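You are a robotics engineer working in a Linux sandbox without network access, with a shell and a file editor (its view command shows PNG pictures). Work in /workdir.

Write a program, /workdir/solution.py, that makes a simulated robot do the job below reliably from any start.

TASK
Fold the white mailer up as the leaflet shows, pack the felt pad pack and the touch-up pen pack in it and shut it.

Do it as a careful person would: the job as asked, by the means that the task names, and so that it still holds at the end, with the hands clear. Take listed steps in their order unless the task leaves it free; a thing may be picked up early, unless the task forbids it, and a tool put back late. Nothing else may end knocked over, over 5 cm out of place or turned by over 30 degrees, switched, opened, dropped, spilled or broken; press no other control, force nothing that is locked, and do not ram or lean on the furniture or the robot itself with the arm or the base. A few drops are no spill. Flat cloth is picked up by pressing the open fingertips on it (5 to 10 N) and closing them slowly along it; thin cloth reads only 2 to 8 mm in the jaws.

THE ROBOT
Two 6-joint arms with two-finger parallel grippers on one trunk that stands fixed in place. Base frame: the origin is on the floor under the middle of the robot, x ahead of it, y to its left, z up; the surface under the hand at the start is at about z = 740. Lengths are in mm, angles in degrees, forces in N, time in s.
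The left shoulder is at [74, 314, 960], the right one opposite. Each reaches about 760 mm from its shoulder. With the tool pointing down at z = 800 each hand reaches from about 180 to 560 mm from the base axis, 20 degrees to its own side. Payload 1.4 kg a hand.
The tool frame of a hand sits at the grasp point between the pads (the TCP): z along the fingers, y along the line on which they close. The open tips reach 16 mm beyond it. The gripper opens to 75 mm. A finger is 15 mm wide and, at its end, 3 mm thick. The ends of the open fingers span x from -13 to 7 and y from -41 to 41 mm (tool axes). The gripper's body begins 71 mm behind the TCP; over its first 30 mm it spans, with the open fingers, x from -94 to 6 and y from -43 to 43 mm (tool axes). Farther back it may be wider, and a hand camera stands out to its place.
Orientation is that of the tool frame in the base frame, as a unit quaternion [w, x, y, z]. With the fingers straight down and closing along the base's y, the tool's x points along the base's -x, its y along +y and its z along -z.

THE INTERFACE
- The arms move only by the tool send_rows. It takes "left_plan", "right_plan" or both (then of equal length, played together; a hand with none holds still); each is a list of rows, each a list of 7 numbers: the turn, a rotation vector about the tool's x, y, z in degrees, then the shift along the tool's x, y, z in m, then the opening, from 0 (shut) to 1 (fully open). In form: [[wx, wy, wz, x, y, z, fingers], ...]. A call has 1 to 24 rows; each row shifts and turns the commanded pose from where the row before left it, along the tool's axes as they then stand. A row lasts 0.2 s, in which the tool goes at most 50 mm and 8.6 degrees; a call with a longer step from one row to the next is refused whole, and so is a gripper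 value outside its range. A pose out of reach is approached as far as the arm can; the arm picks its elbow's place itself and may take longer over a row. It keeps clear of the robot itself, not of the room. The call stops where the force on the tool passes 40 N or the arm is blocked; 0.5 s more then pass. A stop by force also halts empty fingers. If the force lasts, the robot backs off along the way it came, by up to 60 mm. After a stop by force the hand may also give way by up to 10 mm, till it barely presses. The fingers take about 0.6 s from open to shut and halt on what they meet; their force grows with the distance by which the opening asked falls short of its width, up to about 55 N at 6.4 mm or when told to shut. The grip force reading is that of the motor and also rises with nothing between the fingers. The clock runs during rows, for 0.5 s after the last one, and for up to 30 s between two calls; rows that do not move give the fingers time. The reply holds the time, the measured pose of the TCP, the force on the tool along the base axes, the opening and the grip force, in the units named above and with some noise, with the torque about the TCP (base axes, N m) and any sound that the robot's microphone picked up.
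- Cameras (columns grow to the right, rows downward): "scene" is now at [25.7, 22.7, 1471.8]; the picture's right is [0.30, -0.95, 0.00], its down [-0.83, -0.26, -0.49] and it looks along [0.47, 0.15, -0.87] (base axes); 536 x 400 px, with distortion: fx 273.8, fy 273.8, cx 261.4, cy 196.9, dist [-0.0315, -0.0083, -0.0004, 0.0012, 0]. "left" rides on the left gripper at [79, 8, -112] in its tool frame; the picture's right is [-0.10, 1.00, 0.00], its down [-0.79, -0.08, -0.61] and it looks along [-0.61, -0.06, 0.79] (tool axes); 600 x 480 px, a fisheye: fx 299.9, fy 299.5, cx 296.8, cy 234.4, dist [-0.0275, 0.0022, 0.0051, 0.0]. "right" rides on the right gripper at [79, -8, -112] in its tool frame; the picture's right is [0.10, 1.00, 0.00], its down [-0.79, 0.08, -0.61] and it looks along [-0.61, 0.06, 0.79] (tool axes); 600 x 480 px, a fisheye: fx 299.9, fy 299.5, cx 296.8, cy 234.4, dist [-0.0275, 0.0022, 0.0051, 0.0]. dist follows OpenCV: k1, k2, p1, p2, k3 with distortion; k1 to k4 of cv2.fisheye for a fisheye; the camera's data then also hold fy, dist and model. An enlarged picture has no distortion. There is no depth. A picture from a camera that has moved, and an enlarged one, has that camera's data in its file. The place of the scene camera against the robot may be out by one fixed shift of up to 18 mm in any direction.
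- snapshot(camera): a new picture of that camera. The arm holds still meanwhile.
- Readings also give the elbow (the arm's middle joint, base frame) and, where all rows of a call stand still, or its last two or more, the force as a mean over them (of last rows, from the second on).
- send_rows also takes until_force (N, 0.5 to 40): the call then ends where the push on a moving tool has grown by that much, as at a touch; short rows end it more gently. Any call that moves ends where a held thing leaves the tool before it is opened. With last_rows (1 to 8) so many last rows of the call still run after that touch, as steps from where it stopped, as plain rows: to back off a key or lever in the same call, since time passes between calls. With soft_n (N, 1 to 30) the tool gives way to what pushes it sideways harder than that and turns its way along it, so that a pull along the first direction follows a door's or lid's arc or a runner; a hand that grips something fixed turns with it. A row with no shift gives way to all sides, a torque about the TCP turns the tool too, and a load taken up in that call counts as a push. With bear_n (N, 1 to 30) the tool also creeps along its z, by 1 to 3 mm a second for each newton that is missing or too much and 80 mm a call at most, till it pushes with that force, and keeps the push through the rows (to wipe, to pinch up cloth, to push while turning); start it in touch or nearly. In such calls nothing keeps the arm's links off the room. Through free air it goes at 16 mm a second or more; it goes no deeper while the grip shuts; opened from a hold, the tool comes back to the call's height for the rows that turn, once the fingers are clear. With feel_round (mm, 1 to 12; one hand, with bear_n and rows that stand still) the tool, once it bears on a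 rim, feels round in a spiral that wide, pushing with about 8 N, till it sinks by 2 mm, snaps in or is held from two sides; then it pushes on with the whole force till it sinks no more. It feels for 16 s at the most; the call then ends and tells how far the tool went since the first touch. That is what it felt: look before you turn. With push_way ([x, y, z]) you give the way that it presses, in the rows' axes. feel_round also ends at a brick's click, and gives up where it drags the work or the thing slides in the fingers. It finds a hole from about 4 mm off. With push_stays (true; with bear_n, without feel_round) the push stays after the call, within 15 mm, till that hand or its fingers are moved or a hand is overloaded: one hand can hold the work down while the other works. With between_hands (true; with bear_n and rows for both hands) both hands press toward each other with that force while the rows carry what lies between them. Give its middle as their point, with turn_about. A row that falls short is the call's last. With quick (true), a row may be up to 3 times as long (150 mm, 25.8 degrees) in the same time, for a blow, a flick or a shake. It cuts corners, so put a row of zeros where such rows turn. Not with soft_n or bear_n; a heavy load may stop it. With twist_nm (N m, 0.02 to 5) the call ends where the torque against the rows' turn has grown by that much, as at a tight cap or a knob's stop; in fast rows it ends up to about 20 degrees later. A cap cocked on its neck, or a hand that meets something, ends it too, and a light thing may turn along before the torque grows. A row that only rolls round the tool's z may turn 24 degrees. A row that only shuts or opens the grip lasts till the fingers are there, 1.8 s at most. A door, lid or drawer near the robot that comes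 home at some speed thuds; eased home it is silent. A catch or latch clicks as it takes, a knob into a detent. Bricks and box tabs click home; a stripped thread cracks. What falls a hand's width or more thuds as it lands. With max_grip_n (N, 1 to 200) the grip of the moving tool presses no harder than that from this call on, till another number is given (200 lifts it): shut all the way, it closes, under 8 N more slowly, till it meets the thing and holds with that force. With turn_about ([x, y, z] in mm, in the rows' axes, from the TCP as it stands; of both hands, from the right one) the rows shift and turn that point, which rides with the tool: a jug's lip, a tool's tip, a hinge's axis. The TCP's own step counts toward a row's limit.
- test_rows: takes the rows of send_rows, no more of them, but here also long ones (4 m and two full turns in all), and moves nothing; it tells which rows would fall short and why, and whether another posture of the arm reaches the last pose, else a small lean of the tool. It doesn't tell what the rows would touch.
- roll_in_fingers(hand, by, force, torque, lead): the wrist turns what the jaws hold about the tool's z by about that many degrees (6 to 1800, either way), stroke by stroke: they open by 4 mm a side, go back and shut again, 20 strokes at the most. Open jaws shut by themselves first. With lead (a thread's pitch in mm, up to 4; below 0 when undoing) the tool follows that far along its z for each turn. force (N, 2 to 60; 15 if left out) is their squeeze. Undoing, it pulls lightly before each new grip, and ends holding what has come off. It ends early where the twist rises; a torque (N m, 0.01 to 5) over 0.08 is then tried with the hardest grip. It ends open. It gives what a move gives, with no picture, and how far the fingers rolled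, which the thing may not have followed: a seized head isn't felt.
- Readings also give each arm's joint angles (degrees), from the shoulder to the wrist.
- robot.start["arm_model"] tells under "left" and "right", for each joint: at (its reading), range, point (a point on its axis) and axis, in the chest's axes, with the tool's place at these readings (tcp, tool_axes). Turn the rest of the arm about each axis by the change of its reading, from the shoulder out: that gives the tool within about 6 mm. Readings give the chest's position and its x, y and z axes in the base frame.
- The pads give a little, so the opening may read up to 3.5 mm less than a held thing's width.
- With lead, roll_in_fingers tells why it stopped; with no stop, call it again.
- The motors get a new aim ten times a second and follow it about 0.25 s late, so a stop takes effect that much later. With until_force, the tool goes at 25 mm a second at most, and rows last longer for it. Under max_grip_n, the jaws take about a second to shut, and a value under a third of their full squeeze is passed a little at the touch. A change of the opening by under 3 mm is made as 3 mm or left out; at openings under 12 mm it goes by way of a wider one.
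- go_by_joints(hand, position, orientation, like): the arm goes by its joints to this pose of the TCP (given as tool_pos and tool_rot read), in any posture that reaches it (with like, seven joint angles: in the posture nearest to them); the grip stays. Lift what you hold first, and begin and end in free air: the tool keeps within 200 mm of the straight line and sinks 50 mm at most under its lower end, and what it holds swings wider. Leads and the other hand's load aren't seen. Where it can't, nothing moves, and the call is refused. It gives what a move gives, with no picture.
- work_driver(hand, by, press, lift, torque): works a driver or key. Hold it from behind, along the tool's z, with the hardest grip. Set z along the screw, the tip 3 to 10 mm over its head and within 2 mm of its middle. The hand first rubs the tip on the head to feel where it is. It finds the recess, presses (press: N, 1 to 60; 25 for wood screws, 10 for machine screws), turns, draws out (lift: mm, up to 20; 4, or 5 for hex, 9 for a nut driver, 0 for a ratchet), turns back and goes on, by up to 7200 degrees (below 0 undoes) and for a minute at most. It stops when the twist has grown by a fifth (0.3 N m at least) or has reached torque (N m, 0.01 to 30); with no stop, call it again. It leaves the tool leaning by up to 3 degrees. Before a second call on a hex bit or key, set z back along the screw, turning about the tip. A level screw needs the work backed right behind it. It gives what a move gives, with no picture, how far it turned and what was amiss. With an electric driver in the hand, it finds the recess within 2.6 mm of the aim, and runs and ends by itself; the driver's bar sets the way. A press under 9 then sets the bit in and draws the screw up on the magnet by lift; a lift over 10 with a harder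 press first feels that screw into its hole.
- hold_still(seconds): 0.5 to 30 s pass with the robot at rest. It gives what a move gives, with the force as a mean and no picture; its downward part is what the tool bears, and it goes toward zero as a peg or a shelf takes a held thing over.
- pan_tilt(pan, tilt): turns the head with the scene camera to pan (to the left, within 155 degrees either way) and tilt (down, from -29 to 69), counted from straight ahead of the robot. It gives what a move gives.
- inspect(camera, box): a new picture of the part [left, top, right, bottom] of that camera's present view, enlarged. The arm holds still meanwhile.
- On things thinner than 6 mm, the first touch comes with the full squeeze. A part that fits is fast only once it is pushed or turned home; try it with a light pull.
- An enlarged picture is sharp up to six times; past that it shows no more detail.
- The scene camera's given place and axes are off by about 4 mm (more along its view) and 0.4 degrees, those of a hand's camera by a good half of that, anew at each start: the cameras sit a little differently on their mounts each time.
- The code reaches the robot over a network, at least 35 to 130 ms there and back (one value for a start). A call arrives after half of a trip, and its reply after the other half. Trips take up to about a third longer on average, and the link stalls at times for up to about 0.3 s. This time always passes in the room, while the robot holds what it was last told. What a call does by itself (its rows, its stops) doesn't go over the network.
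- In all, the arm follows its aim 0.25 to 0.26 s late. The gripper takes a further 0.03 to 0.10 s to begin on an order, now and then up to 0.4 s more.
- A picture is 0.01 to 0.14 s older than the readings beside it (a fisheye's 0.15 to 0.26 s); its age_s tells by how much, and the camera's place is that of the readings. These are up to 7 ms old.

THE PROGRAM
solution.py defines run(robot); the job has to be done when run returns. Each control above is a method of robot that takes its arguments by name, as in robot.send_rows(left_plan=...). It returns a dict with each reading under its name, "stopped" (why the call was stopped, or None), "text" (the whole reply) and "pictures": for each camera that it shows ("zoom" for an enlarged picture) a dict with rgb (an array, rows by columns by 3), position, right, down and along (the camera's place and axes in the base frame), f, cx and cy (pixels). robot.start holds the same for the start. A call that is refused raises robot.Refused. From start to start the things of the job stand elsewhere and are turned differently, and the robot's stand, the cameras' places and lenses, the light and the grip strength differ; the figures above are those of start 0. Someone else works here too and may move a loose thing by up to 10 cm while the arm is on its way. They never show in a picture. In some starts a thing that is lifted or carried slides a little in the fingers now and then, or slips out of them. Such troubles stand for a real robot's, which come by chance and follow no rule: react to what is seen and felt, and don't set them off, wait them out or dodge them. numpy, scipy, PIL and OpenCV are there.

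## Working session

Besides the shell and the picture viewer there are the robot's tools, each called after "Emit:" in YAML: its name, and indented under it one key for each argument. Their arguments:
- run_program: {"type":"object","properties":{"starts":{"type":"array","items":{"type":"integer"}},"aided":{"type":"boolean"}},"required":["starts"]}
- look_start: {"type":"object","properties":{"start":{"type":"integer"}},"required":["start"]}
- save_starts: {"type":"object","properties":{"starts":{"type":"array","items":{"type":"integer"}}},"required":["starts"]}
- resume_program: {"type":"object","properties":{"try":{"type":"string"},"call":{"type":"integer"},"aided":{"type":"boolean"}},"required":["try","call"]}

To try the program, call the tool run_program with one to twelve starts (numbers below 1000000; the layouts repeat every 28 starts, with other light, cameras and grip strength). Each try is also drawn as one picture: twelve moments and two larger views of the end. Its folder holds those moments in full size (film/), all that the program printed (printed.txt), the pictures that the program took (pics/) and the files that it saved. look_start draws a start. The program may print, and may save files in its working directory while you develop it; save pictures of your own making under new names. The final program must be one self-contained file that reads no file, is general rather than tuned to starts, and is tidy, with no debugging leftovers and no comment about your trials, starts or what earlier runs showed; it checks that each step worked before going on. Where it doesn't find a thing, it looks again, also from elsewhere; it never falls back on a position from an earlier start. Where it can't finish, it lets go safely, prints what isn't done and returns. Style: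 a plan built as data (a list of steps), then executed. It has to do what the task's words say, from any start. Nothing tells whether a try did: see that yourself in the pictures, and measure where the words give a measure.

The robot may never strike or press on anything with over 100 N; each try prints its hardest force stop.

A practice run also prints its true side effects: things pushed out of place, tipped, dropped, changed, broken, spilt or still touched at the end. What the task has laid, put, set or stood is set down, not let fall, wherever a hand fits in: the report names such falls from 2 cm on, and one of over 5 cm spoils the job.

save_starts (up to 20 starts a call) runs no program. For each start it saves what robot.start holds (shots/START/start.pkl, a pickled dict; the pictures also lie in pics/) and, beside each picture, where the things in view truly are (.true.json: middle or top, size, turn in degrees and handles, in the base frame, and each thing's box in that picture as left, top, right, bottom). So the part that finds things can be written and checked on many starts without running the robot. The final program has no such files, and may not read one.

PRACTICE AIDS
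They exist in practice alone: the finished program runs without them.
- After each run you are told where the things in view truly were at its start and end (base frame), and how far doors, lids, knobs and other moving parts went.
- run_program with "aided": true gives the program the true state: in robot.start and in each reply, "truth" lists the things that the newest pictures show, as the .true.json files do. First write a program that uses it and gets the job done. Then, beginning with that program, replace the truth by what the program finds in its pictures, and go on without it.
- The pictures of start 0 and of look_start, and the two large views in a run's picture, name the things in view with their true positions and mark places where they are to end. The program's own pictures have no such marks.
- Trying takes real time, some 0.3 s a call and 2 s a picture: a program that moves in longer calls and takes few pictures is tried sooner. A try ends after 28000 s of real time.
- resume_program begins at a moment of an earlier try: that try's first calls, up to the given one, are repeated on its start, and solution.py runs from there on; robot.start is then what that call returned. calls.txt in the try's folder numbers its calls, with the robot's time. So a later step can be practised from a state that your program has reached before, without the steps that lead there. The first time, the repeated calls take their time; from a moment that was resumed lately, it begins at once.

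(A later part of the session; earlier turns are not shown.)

```bash
cd /workdir; ls dev; ls runs | tail -5
```

```text
arm.py
cal1.py
cal2.py
cal3.py
cal4.py
cal5.py
cal6.py
cal7.py
dbg.py
e1.py
e10.py
e11.py
e12.py
e13.py
e14.py
e15.py
e16.py
e2.py
e3.py
e4.py
e5.py
e6.py
e7.py
e8.py
e9.py
fake.py
flat.py
geo.py
lib0.py
mk.sh
mont.py
reach.py
tips.py
util.py
020_start6
021_start6
022_start6
023_start6
024_start6
```

```bash
cd /workdir/dev; cat geo.py arm.py
```

```text
import itertools
import numpy as np
import cv2
from scipy.ndimage import map_coordinates
from scipy.optimize import least_squares
from scipy.spatial.transform import Rotation

HANDS = ('left', 'right')
DOWN = np.diag([-1., 1., -1.])


# ---------------------------------------------------------------- geometry
def rot(axis, deg):
    axis = np.asarray(axis, float)
    return turn(axis / np.linalg.norm(axis) * deg)


def turn(vec):
    """Rotation matrix of a rotation vector in degrees."""
    return cv2.Rodrigues(np.radians(np.asarray(vec, float)))[0]


def turn_of(R):
    return np.degrees(Rotation.from_matrix(R).as_rotvec())


def pose(p=(0, 0, 0), R=None):
    T = np.eye(4)
    T[:3, 3] = p
    if R is not None:
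        T[:3, :3] = R
    return T


def inv(T):
    return pose(-T[:3, :3].T @ T[:3, 3], T[:3, :3].T)


def at(T, P):
    return np.asarray(P, float) @ T[:3, :3].T + T[:3, 3]


def hinge(point, axis, deg):
    R = rot(axis, deg)
    return pose(point - R @ point, R)


def unit(v):
    v = np.asarray(v, float)
    return v / (np.linalg.norm(v, axis=-1, keepdims=True) + 1e-12)


def wrap(deg):
    return (deg + 180) % 360 - 180


def gap(A, B):
    """Shift (mm) and turn (degrees), in base axes, that lead from pose A to pose B."""
    return B[:3, 3] - A[:3, 3], turn_of(B[:3, :3] @ A[:3, :3].T)


def blend(A, B, t):
    d, w = gap(A, B)
    return pose(A[:3, 3] + d * t, turn(w * t) @ A[:3, :3])


def nudge(T, v):
    """Pose T shifted by v[:3] and turned about its own origin by v[3:], in base axes."""
    return pose(T[:3, 3] + v[:3], turn(v[3:]) @ T[:3, :3])


def tool(azimuth, dip, roll=0):
    """Fingers pointing along an azimuth, dipped below level; at roll 0 the camera is underneath."""
    return rot([0, 0, 1], azimuth) @ rot([0, 1, 0], dip - 90) @ DOWN @ rot([0, 0, 1], roll)


# ---------------------------------------------------------------- the mailer
# Its frame lies in the middle of the floor panel: x to the right, y toward the lid, z up.
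CARD = 3.0


def mailer_panels():
    """name: (parent, point on the crease, crease axis, outline of the flat panel)"""
    def both(half):
        return half + [(-x, y) for x, y in half[::-1]]
    ear = [(89.5, 54.5), (133, 54.5), (136.6, 58), (136.6, 91.5), (111.5, 106), (89.5, 107.2)]
    wing = [(81, 112), (90, 113.3), (98, 116.5), (107, 122.8), (118, 135), (130.3, 153.5), (130.3, 184.5),
            (81, 202)]
    panels = {
        'floor': (None, (0, 0), (1, 0), both([(93, -51.5), (93, 51.5)])),
        'front': ('floor', (0, -51.5), (-1, 0), both([(0, -98.4), (5.5, -99.9), (9.5, -103.9), (11, -109.4),
                                                      (90.1, -109.4), (90.1, -51.5)])),
        'back': ('floor', (0, 51.5), (1, 0), both([(90.1, 51.5), (90.1, 109.5)])),
        'lid': ('back', (0, 109.5), (1, 0), both([(82.4, 109.5), (82.4, 208.4)])),
        'tuck': ('lid', (0, 208.4), (1, 0), both([(77.1, 208.4), (77.1, 238), (75.5, 246), (71, 253.5),
                                                  (63.5, 258.2), (55, 259.8)])),
    }
    for tag, s in (('L', -1), ('R', 1)):
        for name, parent, x, outline in (
                ('front_ear', 'front', 89.5, [(x, -y) for x, y in ear]),
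                ('back_ear', 'back', 89.5, ear),
                ('wing', 'lid', 81, wing),
                ('outer', 'floor', 93, [(93, -53), (151, -53), (151, 53), (93, 53)]),
                ('top', 'outer' + tag, 151, [(151, -49), (158, -48.7), (158, 48.7), (151, 49)]),
                ('inner', 'top' + tag, 158, [(158, -48.7), (212.9, -46), (212.9, -9.5), (215.7, -8), (215.7, 8),
                                             (212.9, 9.5), (212.9, 46), (158, 48.7)])):
            panels[name + tag] = (parent, (s * x, 0), (0, -s), [(s * u, v) for u, v in outline])
    out = {}
    for name, (parent, point, axis, outline) in panels.items():
        outline = np.array(outline, float)
        if cv2.contourArea(outline.astype('f4'), True) < 0:
            outline = outline[::-1]
        out[name] = (parent, np.array([*point, 0.]), np.array([*axis, 0.]), outline)
    return out


PANELS = mailer_panels()
CREASES = [name for name in PANELS if name != 'floor']


def panel_poses(T, folds):
    """Pose of each panel's flat coordinates, for the floor's pose T and the folds in degrees."""
    poses = {'floor': T}
    for name in CREASES:
        parent, point, axis, _ = PANELS[name]
        poses[name] = poses[parent] @ hinge(point, axis, folds.get(name, 0))
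    return poses


def edge_samples(step=4.0):
    """Points along the cut edges: (panel, place in the flat blank, outward normal)."""
    samples = []
    loops = [(name, p[3]) for name, p in PANELS.items()]
    loops += [('floor', np.array([(x - 2.2, -10.8), (x - 2.2, 10.8), (x + 2.2, 10.8), (x + 2.2, -10.8)]))
              for x in (-86.2, 86.2)]
    for k, (name, loop) in enumerate(loops):
        for a, b in zip(loop, np.roll(loop, -1, 0)):
            length = np.linalg.norm(b - a)
            if length < 4:
                continue
            normal = np.array([b[1] - a[1], a[0] - b[0]]) / length
            n = max(1, round(length / step))
            for t in (np.arange(n) + .5) / n:
                p = a + (b - a) * t
                joined = k < len(PANELS) and any(
                    cv2.pointPolygonTest(other[3].astype('f4'), tuple(p + normal * .7), False) >= 0
                    for other in PANELS.values())
                if not joined:
                    samples.append((list(PANELS).index(name), (*p, 0), (*normal, 0)))
    return [np.array(column) for column in zip(*samples)]


EDGE_PANEL, EDGE_POINT, EDGE_NORMAL = edge_samples()


# ---------------------------------------------------------------- cameras
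def camera_pose(pic):
    return pose(pic['position'], Rotation.from_matrix(np.c_[pic['right'], pic['down'], pic['along']]).as_matrix())


def project(pic, C, P):
    """Pixels of base points P in a picture whose camera stands at pose C."""
    x, y, z = np.moveaxis(at(inv(C), P), -1, 0)
    if pic.get('model') == 'fisheye':
        r = np.hypot(x, y) + 1e-9
        t = np.arctan2(r, z)
        k = pic['dist']
        g = t * (1 + k[0] * t ** 2 + k[1] * t ** 4 + k[2] * t ** 6 + k[3] * t ** 8) / r
        x, y = x * g, y * g
    else:
        z = np.maximum(z, 1)
        x, y = x / z, y / z
        if 'dist' in pic:
            k1, k2, p1, p2, k3 = pic['dist']
            r2 = np.minimum(x * x + y * y, 2.5)
            g = 1 + k1 * r2 + k2 * r2 ** 2 + k3 * r2 ** 3
            x, y = x * g + 2 * p1 * x * y + p2 * (r2 + 2 * x * x), y * g + p1 * (r2 + 2 * y * y) + 2 * p2 * x * y
    return np.stack([x * pic['f'] + pic['cx'], y * pic.get('fy', pic['f']) + pic['cy']], -1)


def rays(pic, C, uv):
    """Unit directions, in base axes, of the pixels uv."""
    uv = np.asarray(uv, float).reshape(-1, 1, 2)
    K = np.array([[pic['f'], 0, pic['cx']], [0, pic.get('fy', pic['f']), pic['cy']], [0, 0, 1]])
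    undo = cv2.fisheye.undistortPoints if pic.get('model') == 'fisheye' else cv2.undistortPoints
    xy = undo(uv, K, np.array(pic.get('dist', [0.] * 5), float))[:, 0]
    return unit(np.c_[xy, np.ones(len(xy))]) @ C[:3, :3].T


def on_level(pic, C, uv, z):
    d = rays(pic, C, uv)
    return C[:3, 3] + d * ((z - C[2, 3]) / d[:, 2:])


def sample(image, uv):
    return map_coordinates(image, [uv[..., 1], uv[..., 0]], order=1, mode='nearest')


# ---------------------------------------------------------------- the arms
JOINTS = [0, 1, 3, 4, 5, 6]
TIP = 16.0
OPENING = 75.0


class Trouble(Exception):
    """A step did not work."""


class Arm:
    """One arm: its joints, what was last commanded, and how its true pose differs from its readings."""
    # Joint offsets, sag per N m, and the shift of the arm's foot: expected values and spreads.
    USUAL = np.array([0, 0, 0, 0, 0, 0, .08, .5, 1, 0, 0, 0])
    SPREAD = np.array([1.5, 2.5, 3, 4, 3, 3, .1, .3, .7, 9, 9, 7])
    STIFFNESS = np.array([4, 6, 3.7, .3, .28, .15])  # N m per degree

    def __init__(self, name, start):
        model = start['arm_model'][name]
        self.name, self.side = name, 1 if name == 'left' else -1
        self.chest = pose(start['chest position'])
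        self.zero, self.range, self.points, self.axes = (
            np.array(model[key], float)[JOINTS] for key in ('at', 'range', 'point', 'axis'))
        self.axes = unit(self.axes)
        self.home = pose(model['tcp'], Rotation.from_matrix(np.array(model['tool_axes']).T).as_matrix())
        self.errors = self.USUAL.copy()
        self.sightings = []
        self.read(start)
        self.local_q, self.local = self.q, np.zeros(6)
        self.mount = inv(self.reading) @ camera_pose(start['pictures'][name])
        self.grip = self.width
        self.let_be()

    def let_be(self):
        self.command, self.command_q, self.goal_q, self.push = self.reading, self.q, self.q, np.zeros(3)

    def read(self, reply):
        w, *xyz = reply[self.name + '_tool_rot']
        self.reading = pose(reply[self.name + '_tool_pos'], Rotation.from_quat([*xyz, w]).as_matrix())
        self.q = np.array(reply[self.name + '_joint angles'], float)[JOINTS]
        self.width = reply[self.name + '_gripper_width']
        self.force = np.array(reply[self.name + '_force'])

    def chain(self, q):
        """Tool pose, and each joint's axis and point, at the joint angles q."""
        T, axes, points = self.chest, [], []
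        for angle, point, axis in zip(q - self.zero, self.points, self.axes):
            axes.append(T[:3, :3] @ axis)
            points.append(at(T, point))
            T = T @ hinge(point, axis, angle)
        return T @ self.home, np.array(axes), np.array(points)

    def true_chain(self, q, errors=None):
        near = np.exp(-np.sum(((q - self.local_q) / [25, 25, 40, 40, 40, 70]) ** 2)) if errors is None else 0
        errors = self.errors if errors is None else errors
        T, axes, points = self.chain(q)
        centres = np.r_[(points[1:4] + points[2:5]) / 2, points[5:], [at(T, [-44, 0, -85])]]
        weights = np.array([11.8, 8.8, 4.4, 3.9, 6.9])
        q = q + errors[:6]
        for j in (1, 2, 3):
            lever = weights[j - 1:] @ (centres[j - 1:] - points[j]) / 1000
            q[j] += errors[5 + j] * (lever[0] * axes[j, 1] - lever[1] * axes[j, 0])
        T, axes, points = self.chain(q)
        return nudge(pose(errors[9:]) @ T, self.local * near), axes, points + errors[9:]

    def truly(self, q, reading, errors=None):
        return self.true_chain(q, errors)[0] @ inv(self.chain(q)[0]) @ reading

    @property
    def now(self):
        return self.truly(self.q, self.reading)

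    @property
    def goal(self):
        return self.true_chain(self.goal_q)[0]

    def give(self, q, push):
        """How far the soft joints must be commanded beyond q for the fingertips to exert this force."""
        T, axes, points = self.chain(q)
        return np.cross(axes, at(T, [0, 0, TIP]) - points) @ push / 1000 / self.STIFFNESS

    def solve(self, T, q, chain=None):
        """Joint readings near q that put the tool truly at T, and how far (mm) they miss it."""
        q = q.copy()
        for _ in range(25):
            here, axes, points = (chain or self.true_chain)(q)
            d, w = gap(here, T)
            miss = np.r_[d, w * 2]
            if np.linalg.norm(miss) < .03:
                break
            J = np.r_[np.radians(np.cross(axes, here[:3, 3] - points)).T, axes.T * 2]
            step = np.linalg.solve(J.T @ J + .02 * np.eye(6), J.T @ miss)
            q = np.clip(q + step * min(1, 20 / np.abs(step).max()), self.range[:, 0] + 1, self.range[:, 1] - 1)
        return q, np.linalg.norm(miss)

    def learn(self, camera, weight=1.0):
        """Take in where the hand's camera truly stood at the present readings."""
        self.sightings.append((self.q, self.reading, camera @ inv(self.mount), weight))

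        def misfit(x):
            rows = [(x - self.USUAL) / self.SPREAD]
            for q, reading, seen, w in self.sightings:
                d, t = gap(self.truly(q, reading, x), seen)
                rows.append(np.r_[d / .9, t / .3] * w)
            return np.concatenate(rows)
        self.errors = least_squares(misfit, self.errors, x_scale=self.SPREAD, loss='soft_l1', f_scale=2,
                                    max_nfev=6).x
        self.local_q = self.q
        self.local = .8 * np.concatenate(gap(self.truly(self.q, self.reading, self.errors), self.sightings[-1][2]))


class Rig:
    """Both arms, moved along waypoints given as true poses."""

    def __init__(self, robot):
        self.robot = robot
        self.arms = {name: Arm(name, robot.start) for name in HANDS}
        self.left, self.right = self.arms['left'], self.arms['right']
        self.reply = robot.start

    def call(self, control, **arguments):
        self.reply = getattr(self.robot, control)(**arguments)
        if 'left_tool_pos' in self.reply:
            for arm in self.arms.values():
                arm.read(self.reply)
        return self.reply

    def move(self, paths, speed=20.0, spin=6.0, rest=0, **options):
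        """paths: for each moving arm a list of waypoints. A waypoint is a pose, an opening in mm, a force in N
        (as a list) that the fingertips are to exert, a tuple of these, or None."""
        track = {arm: [(arm.goal, arm.grip, arm.push)] for arm in paths}
        for k in range(max(map(len, paths.values()))):
            ends, n = {}, 1
            for arm, path in paths.items():
                T, grip, push = before = track[arm][-1]
                item = path[k] if k < len(path) else None
                for part in item if isinstance(item, tuple) else (item,):
                    if isinstance(part, np.ndarray):
                        T = part
                    elif isinstance(part, list):
                        push = np.array(part, float)
                    elif part is not None:
                        grip = part
                ends[arm] = T, grip, push
                d, w = gap(before[0], T)
                n = max(n, np.linalg.norm(d) / speed, np.linalg.norm(w) / spin, abs(grip - before[1]) / 25,
                        np.linalg.norm(push - before[2]) / 5)
            n = int(np.ceil(n - 1e-3))
            for arm in paths:
                (A, a, f), (B, b, g) = track[arm][-1], ends[arm]
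                track[arm] += [(blend(A, B, t), a + (b - a) * t, f + (g - f) * t) for t in np.arange(1, n + 1) / n]
        plans = {}
        for arm, steps in track.items():
            q, plans[arm] = arm.goal_q, []
            for T, grip, push in steps[1:] + steps[-1:] * rest:
                q, miss = arm.solve(T, q)
                if miss > 4:
                    raise Trouble(f'the {arm.name} arm does not reach {T[:3, 3].round()} (joints {q.round()})')
                plans[arm].append((q, grip, push))
        return self.play(plans, **options)

    def play(self, plans, **options):
        """Send lists of (joint readings, opening, force), one row each. Tells why it stopped, if it did."""
        for first in range(0, max(map(len, plans.values())), 24):
            rows = {}
            for arm, plan in plans.items():
                rows[arm.name + '_plan'] = []
                for arm.goal_q, arm.grip, arm.push in plan[first:first + 24]:
                    arm.command_q = arm.goal_q + arm.give(arm.goal_q, arm.push)
                    T = arm.chain(arm.command_q)[0]
                    step, arm.command = inv(arm.command) @ T, T
                    row = [*turn_of(step[:3, :3]), *step[:3, 3] / 1000, np.clip(arm.grip / OPENING, 0, 1)]
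                    rows[arm.name + '_plan'].append([float(v) for v in row])
            reply = self.call('send_rows', **rows, **options)
            stopped = reply['stopped'] or next((reply[key] for key in reply if 'out of reach' in key), None)
            if stopped:
                print('stopped:', stopped)
                for arm in plans:
                    arm.let_be()
                return stopped
        return None
```

```bash
cd /workdir/dev; cat flat.py dbg.py mk.sh fake.py e13.py mont.py
```

```text
def fit_flat(pic, place, spread, reaches=(40, 25, 14, 8, 4, 3, 3)):
    """Fit the flat blank's outline. place(x) gives the camera's and the blank's pose."""
    blue = cv2.GaussianBlur(pic['rgb'][:, :, 2].astype('f4'), (0, 0), .7)
    dark = cv2.dilate(cv2.erode((pic['rgb'].max(2) < 85).astype('u1'), np.ones((7, 7))), np.ones((15, 15)))
    dark = dark.astype('f4')
    P, x = EDGE_POINT + [0, 0, CARD / 2], np.zeros(len(spread))
    for reach in reaches:
        C, T = place(x)
        uv = project(pic, C, at(T, P))
        n = unit(project(pic, C, at(T, P + np.cross([0, 0, 1], EDGE_NORMAL))) - uv)[:, ::-1] * [1, -1]
        n *= np.sign(((project(pic, C, at(T, P + EDGE_NORMAL)) - uv) * n).sum(1))[:, None]
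        s = np.arange(-reach - 1, reach + 1.1, .5)
        profile = sample(blue, uv[:, None] + n[:, None] * s[:, None])
        drop, s = (profile[:, :-4] - profile[:, 4:]) * (profile[:, :-4] > 110), s[2:-2]
        k = np.clip(np.argmax(drop * np.exp(-.5 * (s / reach) ** 2), 1), 1, len(s) - 2)
        a, b, c = (drop[np.arange(len(k)), k + i] for i in (-1, 0, 1))
        found = uv + n * (s[k] + .5 * np.clip(.5 * (a - c) / (a - 2 * b + c - 1e-6), -1, 1))[:, None]
        ok = (b > 20) & (uv > 4).all(1) & (uv < np.array(blue.shape[::-1]) - 4).all(1)
        ok &= (sample(dark, found) < .1) & (sample(dark, uv) < .1)

        def misfit(x):
            C, T = place(x)
            return np.r_[((project(pic, C, at(T, P[ok])) - found[ok]) * n[ok]).sum(1), x / spread * .3]
        fit = least_squares(misfit, x, loss='cauchy', f_scale=max(.4, reach / 6), max_nfev=8)
        x = fit.x
    good = (np.abs(fit.fun[:ok.sum()]) < 1).sum()
    return *place(x), good, good / max(ok.sum(), 1)


def finger_tips(pic, mount):
    """Pixels of the two open fingertips in a hand camera's picture, or None where they do not stand out."""
    found = []
    s = np.arange(-16, 16.01, .25)
    X, Y = np.meshgrid(s, s)
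    for uv in project(pic, mount, TIP_MARKS):
        patch = sample(pic['rgb'].max(2).astype('f4'), np.stack([X, Y], -1) + uv)
        low, high = np.percentile(patch, (6, 65))
        labels = cv2.connectedComponents((patch < (low + high) / 2).astype('u1'))[1]
        finger = labels == np.bincount(labels[-1][labels[-1] > 0], minlength=2).argmax()
        end = finger & (Y < Y[finger].min() + 3)
        if high - low < 60 or not 12 < end.sum() / 16 < 22:
            return None
        found.append(uv + [X[end].mean(), Y[end].mean()])
    return np.array(found)


TIP_MARKS = np.array([[5.2, -39.4, 14.3], [5.2, 39.4, 14.3]])


def fit_mount(pics, mount):
    """The hand camera's pose in the tool frame, from where it sees the fingertips."""
    tips = [t for t in (finger_tips(pic, mount) for pic in pics) if t is not None]
    if not tips:
        return mount
    tips, spread = np.median(tips, 0), np.array([2, 2, 2, .25, .25, .25])
    fit = least_squares(lambda x: np.r_[(project(pics[0], nudge(mount, x), TIP_MARKS) - tips).ravel() / .3,
                                        x / spread], np.zeros(6))
    return nudge(mount, fit.x)


import pickle, time
np.set_printoptions(precision=1, suppress=True, linewidth=170)
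def truth(r):
    return {t['name'].replace('white mailer ',''):t for t in r.get('truth',[])}
def true_box(r):
    th=truth(r); m=th['white mailer']
    nm={'front wall':(0,-51.5),'back wall':(0,51.5),'left outer wall':(-93,0),'right outer wall':(93,0)}
    A=[(v,th[k]['pivot'][:2]) for k,v in nm.items() if k in th]+[((0,0),m['centre'][:2])]
    x=least_squares(lambda x:np.r_[np.ravel([at(pose([x[0],x[1],0],rot([0,0,1],x[2])),[*a,0])[:2]-b for a,b in A]),x[2]-m['yaw']],[*m['centre'][:2],m['yaw']]).x
    return pose([*x[:2],741.4],rot([0,0,1],x[2]))
def zoom(rig,P,half):
    cam=rig.scene; u,v=project(cam,camera_pose(cam),np.array(P,float))
    return rig.call('inspect',camera='scene',box=[int(max(0,u-half)),int(max(0,v-half*.74)),int(min(536,u+half)),int(min(400,v+half*.74))])['pictures']['zoom']
def angles(r):
    th=truth(r); m=th.get('white mailer',{})
    return f"{m.get('centre')} yaw {m.get('yaw')} tilt {m.get('tilt')} "+' '.join(f"{''.join(w[0] for w in k.split())}={t['now']:.0f}" for k,t in sorted(th.items()) if 'now' in t)
def show(rig,tag='',arms=None):
    for a in arms or rig.arms.values():
        d,w=gap(a.goal,a.now); print(tag,a.name[0],'tip',at(a.now,[0,0,TIP]),'err',d,w,'F',a.force,'w',a.width)
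def settle(rig):
    for _ in range(4):
        if all(np.abs(a.goal_q-a.q).max()<1.5 for a in rig.arms.values()): return
        before=[a.q for a in rig.arms.values()]; rig.call('hold_still',seconds=.6)
        if all(np.abs(a.q-b).max()<.15 for a,b in zip(rig.arms.values(),before)): return
def sight(rig,a,B,first=False,wide=False,quiet=False):
    pic=rig.call('snapshot',camera=a.name)['pictures'][a.name]
    if first: a.mount=fit_mount([pic],a.mount)
    N=a.now; C,_,n,fr=fit_flat(pic,lambda x:(nudge(N,x)@a.mount,B),np.array([8,8,8,4,4,4.]),*([] if wide or first else [(8,4,3,3)]))
    if fr>.75 and n>60: a.learn(C)
    if not quiet: print('cal',a.name[0],n,round(fr,2),*gap(N,C@inv(a.mount)))
def calibrate(rig,B):
    L,R=rig.left,rig.right
    rig.move({a:[pose([250,a.side*420,950],DOWN)] for a in(L,R)},speed=45,spin=8)
    rig.call('pan_tilt',pan=0,tilt=60); rig.scene=rig.call('snapshot',camera='scene')['pictures']['scene']
    c=B[:3,3]
    for k,(dx,dy,dz,az,dip,roll) in enumerate([(-70,130,130,50,80,0),(-20,110,90,85,55,0),(-30,100,80,80,50,70),(-70,110,80,20,55,0),(-50,110,80,50,55,-60)]):
        rig.move({a:[pose(c+[dx,a.side*dy,dz],tool(-a.side*az,dip,-a.side*roll))] for a in(L,R)},speed=40,spin=8,rest=2); settle(rig)
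        for a in(L,R): sight(rig,a,B,k==0,k<2,quiet=True)
def tip(P,R,o=(0,0,TIP)): return pose(np.array(P)-R@np.array(o,float),R)
def brief(r,*names):
    th=truth(r); return ' '.join(f"{''.join(w[0] for w in k.split())}={t['now']:.0f}" for k,t in sorted(th.items()) if 'now' in t and (abs(t['now'])>.4 or k in names))
def lowest(R,w):
    P=np.array([[x,y,16] for x in(-6,6) for y in(-w/2-3,-w/2,w/2,w/2+3)]); return P[np.argmin(P@R[2])]
def handzoom(rig,a,P,half=30):
    pic=rig.robot.start['pictures'][a.name]; u,v=project(pic,a.mount,np.array(P,float))
    return rig.call('inspect',camera=a.name,box=[int(u-half),int(v-half*.8),int(u+half),int(v+half*.8)])['pictures']['zoom']
def servo(rig,a,T,o=(0,0,16),n=4,tol=1.0,limit=20,**kw):
    rig.move({a:[T]},rest=2,**kw)
    for _ in range(n):
        e=at(T,o)-at(a.now,o)
        if np.linalg.norm(e)<tol: break
        Tq,ax,pt=a.chain(a.q); J=np.radians(np.cross(ax,at(Tq,o)-pt)).T
        Cm=J@np.diag(1/a.STIFFNESS)@J.T*57.3/1000
        f=a.push+.9*np.linalg.solve(Cm+.25*np.eye(3),e); f*=min(1,limit/np.linalg.norm(f))
        rig.move({a:[list(f)]},rest=2)
    return at(T,o)-at(a.now,o)
#!/bin/bash
cd /workdir/dev; cat geo.py arm.py flat.py dbg.py "$@" > ../solution.py; python3 -m py_compile ../solution.py
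import pickle,sys,importlib.util,numpy as np
def load():
    sp=importlib.util.spec_from_file_location('sol','/workdir/solution.py'); S=importlib.util.module_from_spec(sp); sp.loader.exec_module(S); return S
class Fake:
    class Refused(Exception): pass
    def __init__(s,S,n):
        import json
        s.S=S; s.start=pickle.load(open(f'/workdir/shots/{n}/start.pkl','rb'))
        s.start['truth']=json.load(open(f'/workdir/shots/{n}/pics/000_scene.true.json'))['things']
        s.arms={h:S.Arm(h,s.start) for h in S.HANDS}; s.r=dict(s.start); s.log=[]
    def send_rows(s,**kw):
        S=s.S; r=dict(s.r)
        n=max(len(kw.get(h+'_plan',[])) for h in S.HANDS)
        for i in range(n):
            for h,a in s.arms.items():
                if h+'_plan' not in kw: continue
                row=np.array(kw[h+'_plan'][i]); assert np.linalg.norm(row[:3])<=8.6 and np.linalg.norm(row[3:6])<=.05,row
                a.command=a.command@S.pose(row[3:6]*1000,S.turn(row[:3])); a.q,miss=a.solve(a.command,a.q,a.chain); a.width=row[6]*75
            s.log.append({h:(a.true_chain(a.q)[0],a.q.copy(),a.width) for h,a in s.arms.items()})
        for h,a in s.arms.items():
            x,y,z,w=S.Rotation.from_matrix(a.command[:3,:3]).as_quat()
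            r[h+'_tool_pos']=list(a.command[:3,3]); r[h+'_tool_rot']=[w,x,y,z]; r[h+'_joint angles']=list(np.insert(a.q,2,0)); r[h+'_gripper_width']=a.width
        r['time']+=n*.2+.5; s.r=r; return r
    def inspect(s,**kw): return {**s.r,'pictures':{'zoom':s.start['pictures']['scene']}}
    def __getattr__(s,k): return lambda **kw: s.r
if __name__=='__main__':
    S=load(); F=Fake(S,int(sys.argv[1]))
    def cal(rig,B):
        rig.scene=F.start['pictures']['scene']; rig.move({a:[S.pose(B[:3,3]+[-50,a.side*110,80],S.tool(-a.side*50,55,0))] for a in rig.arms.values()})
    S.calibrate=cal; S.show=lambda *a,**k:None; S.angles=lambda r:''
    if len(sys.argv)<3: S.print=lambda *a,**k:None
    for t in F.start['truth']:
        if 'now' in t: t['now']=30
    S.run(F); print('dry ok',F.r['time'])
def run(robot):
    rig=Rig(robot); L,R=rig.left,rig.right; B=true_box(robot.start); t0=time.time()
    calibrate(rig,B)
    Rb=B[:3,:3]; yaw=np.degrees(np.arctan2(Rb[1,1],Rb[0,1])); K='front wall'
    def look(tag):
        zoom(rig,at(B,[0,0,20]),75); print(tag,brief(rig.reply),truth(rig.reply)['white mailer']['centre'])
    RR=tool(yaw+90,50,0); oR=(6,0,16)
    RL=rot(Rb[:,0],4)@tool(yaw-90,70,0); o=lowest(RL,75); X=-45; F=Rb@[0,8,0]
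    def arc(a,r,off=0,y=-51.5):
        a=np.radians(a); return at(B,[X,y-r*np.cos(a)-off*np.sin(a),r*np.sin(a)-off*np.cos(a)])
    rig.move({R:[pose(at(B,[150,80,120]),RR)],L:[(tip(at(B,[X,-120,90]),RL,o),75),tip(at(B,[X,-119,8]),RL,o)]},rest=2); settle(rig); sight(rig,L,B)
    rig.move({R:[(tip(at(B,[-20,95,30]),RR,oR),0),tip(at(B,[-20,95,1.5]),RR,oR),[0,0,-24]]},rest=2)
    rig.move({L:[tip(at(B,[X,-116,-1.4]),RL,o),[0,0,-2.5]]},speed=4,rest=1)
    rig.move({L:[tip(at(B,[X,-112.4,-1.4]),RL,o),list(F+[0,0,-2.5])],R:[None,list(-F/2+[0,0,-24])]},speed=2,rest=2); look(f'{at(inv(B)@L.now,o)} {L.force}')
    def V(a): return (tip(arc(a,161,0,51.5)-Rb@[0,3,1.4],RL,o),list(Rb@rot([1,0,0],-a)@[0,8,min(2,a/6)]))
    for aa in ((2,5,10),(15,20),(25,30),(35,38),(32,),(26,)):
        rig.move({L:[V(a) for a in aa]},speed=4,rest=2); print('   ',at(inv(B)@L.now,o),L.force,brief(rig.reply))
    rig.move({L:[[0,0,0],pose(-Rb[:,1]*15)@L.goal],R:[[0,0,-24]]},speed=6,rest=2); look('off')
    th=truth(rig.reply).get('back wall',{'now':0})['now']
    if th<5: return
    RL=rot(Rb[:,0],50)@tool(yaw-90,50,0); o=np.array([6,-37.5,16])
    rig.move({R:[[0,0,0],tip(at(B,[40,95,60]),RR,oR)],L:[tip(at(B,[X,-125,50]),RL,o),tip(at(B,[X,-122,8]),RL,o),tip(arc(12,42),RL,o)]},rest=2); look('under')
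    def fl(a,off): 
        a=np.radians(a); return at(B,[55,51.5-65*np.cos(a)+off*np.sin(a),65*np.sin(a)+off*np.cos(a)])
    rig.move({R:[tip(fl(th,25),RR,oR)]+[tip(fl(a,1.5),RR,oR) for a in np.linspace(th,0,5)]+[[0,0,-25]]},speed=6,rest=2); look('down')
    B=true_box(rig.reply); Rb=B[:3,:3]
    for top in (30,50,70,90,105,120,140):
        now=max(truth(rig.reply)[K]['now']-10,12)
        def P(a): return tip(arc(a,42,1.5),rot(Rb[:,0],np.interp(a,[25,100],[50,10]))@tool(yaw-90,50,0),o)
        rig.move({L:[P(a) for a in np.arange(now,top,8)]+[P(top)]},speed=5)
        e=servo(rig,L,P(top),o,n=3,limit=12); look(f'top {top} {L.force} {e}')
        rig.move({L:[[0,0,0],*[P(a) for a in np.linspace(top,max(top-70,8),8)]]},speed=4,rest=2); s='  off '+brief(rig.reply)
        rig.call('hold_still',seconds=5); print(s,' later',brief(rig.reply))
import sys,glob
from PIL import Image, ImageDraw
def mont(files,cols=3,out='/tmp/m.png',scale=1.0):
    ims=[Image.open(f).convert('RGB') for f in files]
    w=int(max(i.width for i in ims)*scale); h=int(max(i.height for i in ims)*scale)
    W=Image.new('RGB',(w*min(cols,len(ims)),h*((len(ims)+cols-1)//cols)))
    for k,(im,f) in enumerate(zip(ims,files)):
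        im=im.resize((int(im.width*scale),int(im.height*scale)),Image.LANCZOS)
        ImageDraw.Draw(im).text((3,3),f.split('/')[-1],fill=(255,0,0)); W.paste(im,((k%cols)*w,(k//cols)*h))
    W.save(out)
if __name__=='__main__':
    mont(sys.argv[3:],int(sys.argv[1]),scale=float(sys.argv[2]))
```

```bash
cd /workdir; ls runs/024_start6 runs/024_start6/pics runs/024_start6/film; cat runs/024_start6/printed.txt; cat runs/024_start6/calls.txt | cut -c1-200 | tail -40
```

```text
runs/024_start6:
calls.txt
film
film.png
pics
printed.txt
solution.py

runs/024_start6/film:
00_0s.png
01_9s.png
02_29s.png
03_40s.png
04_58s.png
05_69s.png
06_88s.png
07_102s.png
08_120s.png
09_141s.png
10_175s.png
11_193s.png

runs/024_start6/pics:
000_left.json
000_left.png
000_right.json
000_right.png
000_scene.json
000_scene.png
003_scene.json
003_scene.png
005_left.json
005_left.png
006_right.json
006_right.png
009_left.json
009_left.png
010_right.json
010_right.png
012_left.json
012_left.png
013_right.json
013_right.png
016_left.json
016_left.png
017_right.json
017_right.png
019_left.json
019_left.png
020_right.json
020_right.png
024_left.json
024_left.png
029_zoom.json
029_zoom.png
040_zoom.json
040_zoom.png
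043_zoom.json
043_zoom.png
047_zoom.json
047_zoom.png
052_zoom.json
052_zoom.png
059_zoom.json
059_zoom.png
070_zoom.json
070_zoom.png
079_zoom.json
079_zoom.png
089_zoom.json
089_zoom.png
100_zoom.json
100_zoom.png
110_zoom.json
110_zoom.png
cal l 278 0.97 [-0.9  1.9 -2.2] [0.4 0.  0. ]
[ -46.3 -108.7   -1.9] [-7.9 -0.2 -0.2]  [450.0, -18.0, 742.0]
    [ -46.2 -106.3   26.2] [-6.7 -0.2 -1.5] bw=9 fw=3 low=1
    [-47.1 -98.7  53.1] [-6.3 -0.4 -0.9] bw=17 fw=6 low=1 row=0
    [-47.1 -87.9  77.4] [-6.  -1.   0.8] bw=27 fw=6 low=1 row=0
    [-47.3 -81.3  87.9] [-6.6 -0.4  3. ] bw=31 fw=6 low=1 l=0 row=0
    [-47.3 -89.   75.9] [-3.  -1.9  1.9] bw=26 fw=6 low=1 l=0 row=0
    [-47.  -95.8  62.4] [-5.6  0.   2.3] bw=22 fw=4 low=1 l=0 row=1
off bw=9 fw=1 low=1 l=0 row=1 [451.0, -18.0, 750.0]
stopped: stopped in row 16 (left hand): the force on the tool passed its limit at 40 N (the readings are from after the stop); the commanded pose is now the measured one
under bw=9 fw=1 low=1 l=0 row=1 [451.0, -18.0, 750.0]
down bw=9 fw=1 low=1 row=1 [450.0, -18.0, 741.0]
top 30 [ 0.5  0.7 -1.6] [ 0.6  0.2 -0.1] bw=9 row=0 [452.0, -19.0, 741.0]
  off bw=9 row=0  later bw=9 row=0
top 50 [ 1.1  0.2 -0.6] [-0.3 -0.7  0.5] bw=9 row=0 [452.0, -19.0, 741.0]
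  off bw=9 row=0  later bw=9 row=0
top 70 [ 0.6  0.1 -0.4] [ 0.1  0.2 -0.1] bw=9 row=0 [452.0, -19.0, 741.0]
  off bw=9 row=0  later bw=9 row=0
top 90 [-0.1  0.8  1.2] [ 0.3 -0.6  0. ] bw=9 row=0 [452.0, -19.0, 741.0]
  off bw=9 row=0  later bw=9 row=0
top 105 [-0.9  1.4  0.1] [ 0.6 -0.2  0.2] bw=9 row=0 [452.0, -19.0, 741.0]
  off bw=9 row=0  later bw=9 row=0
top 120 [-1.3  0.4  0.3] [0.5 0.2 0.1] bw=9 row=0 [452.0, -19.0, 741.0]
  off bw=9 row=0  later bw=9 row=0
top 140 [-1.1  0.5  0.1] [ 0.4  0.  -0.5] bw=9 row=0 [452.0, -19.0, 741.0]
  off bw=9 row=0  later bw=9 row=0
49 88.4 s hold_still
50 92.2 s send_rows
51 93.4 s send_rows
52 94.6 s send_rows
53 95.8 s send_rows
54 97.2 s send_rows
55 97.2 s inspect
56 102.1 s send_rows
57 107.7 s hold_still
58 112.5 s send_rows
59 113.7 s send_rows
60 114.9 s send_rows
61 115.0 s inspect
62 120.4 s send_rows
63 126.0 s hold_still
64 131.4 s send_rows
65 132.2 s send_rows
66 133.4 s send_rows
67 134.6 s send_rows
68 135.8 s send_rows
69 135.9 s inspect
70 141.3 s send_rows
71 142.1 s send_rows
72 147.7 s hold_still
73 153.2 s send_rows
74 155.2 s send_rows
75 156.4 s send_rows
76 157.6 s send_rows
77 158.8 s send_rows
78 158.9 s inspect
79 164.2 s send_rows
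80 169.8 s hold_still
81 175.2 s send_rows
82 178.6 s send_rows
83 179.8 s send_rows
84 181.0 s send_rows
85 182.2 s send_rows
86 182.3 s inspect
87 187.1 s send_rows
88 192.7 s hold_still
```

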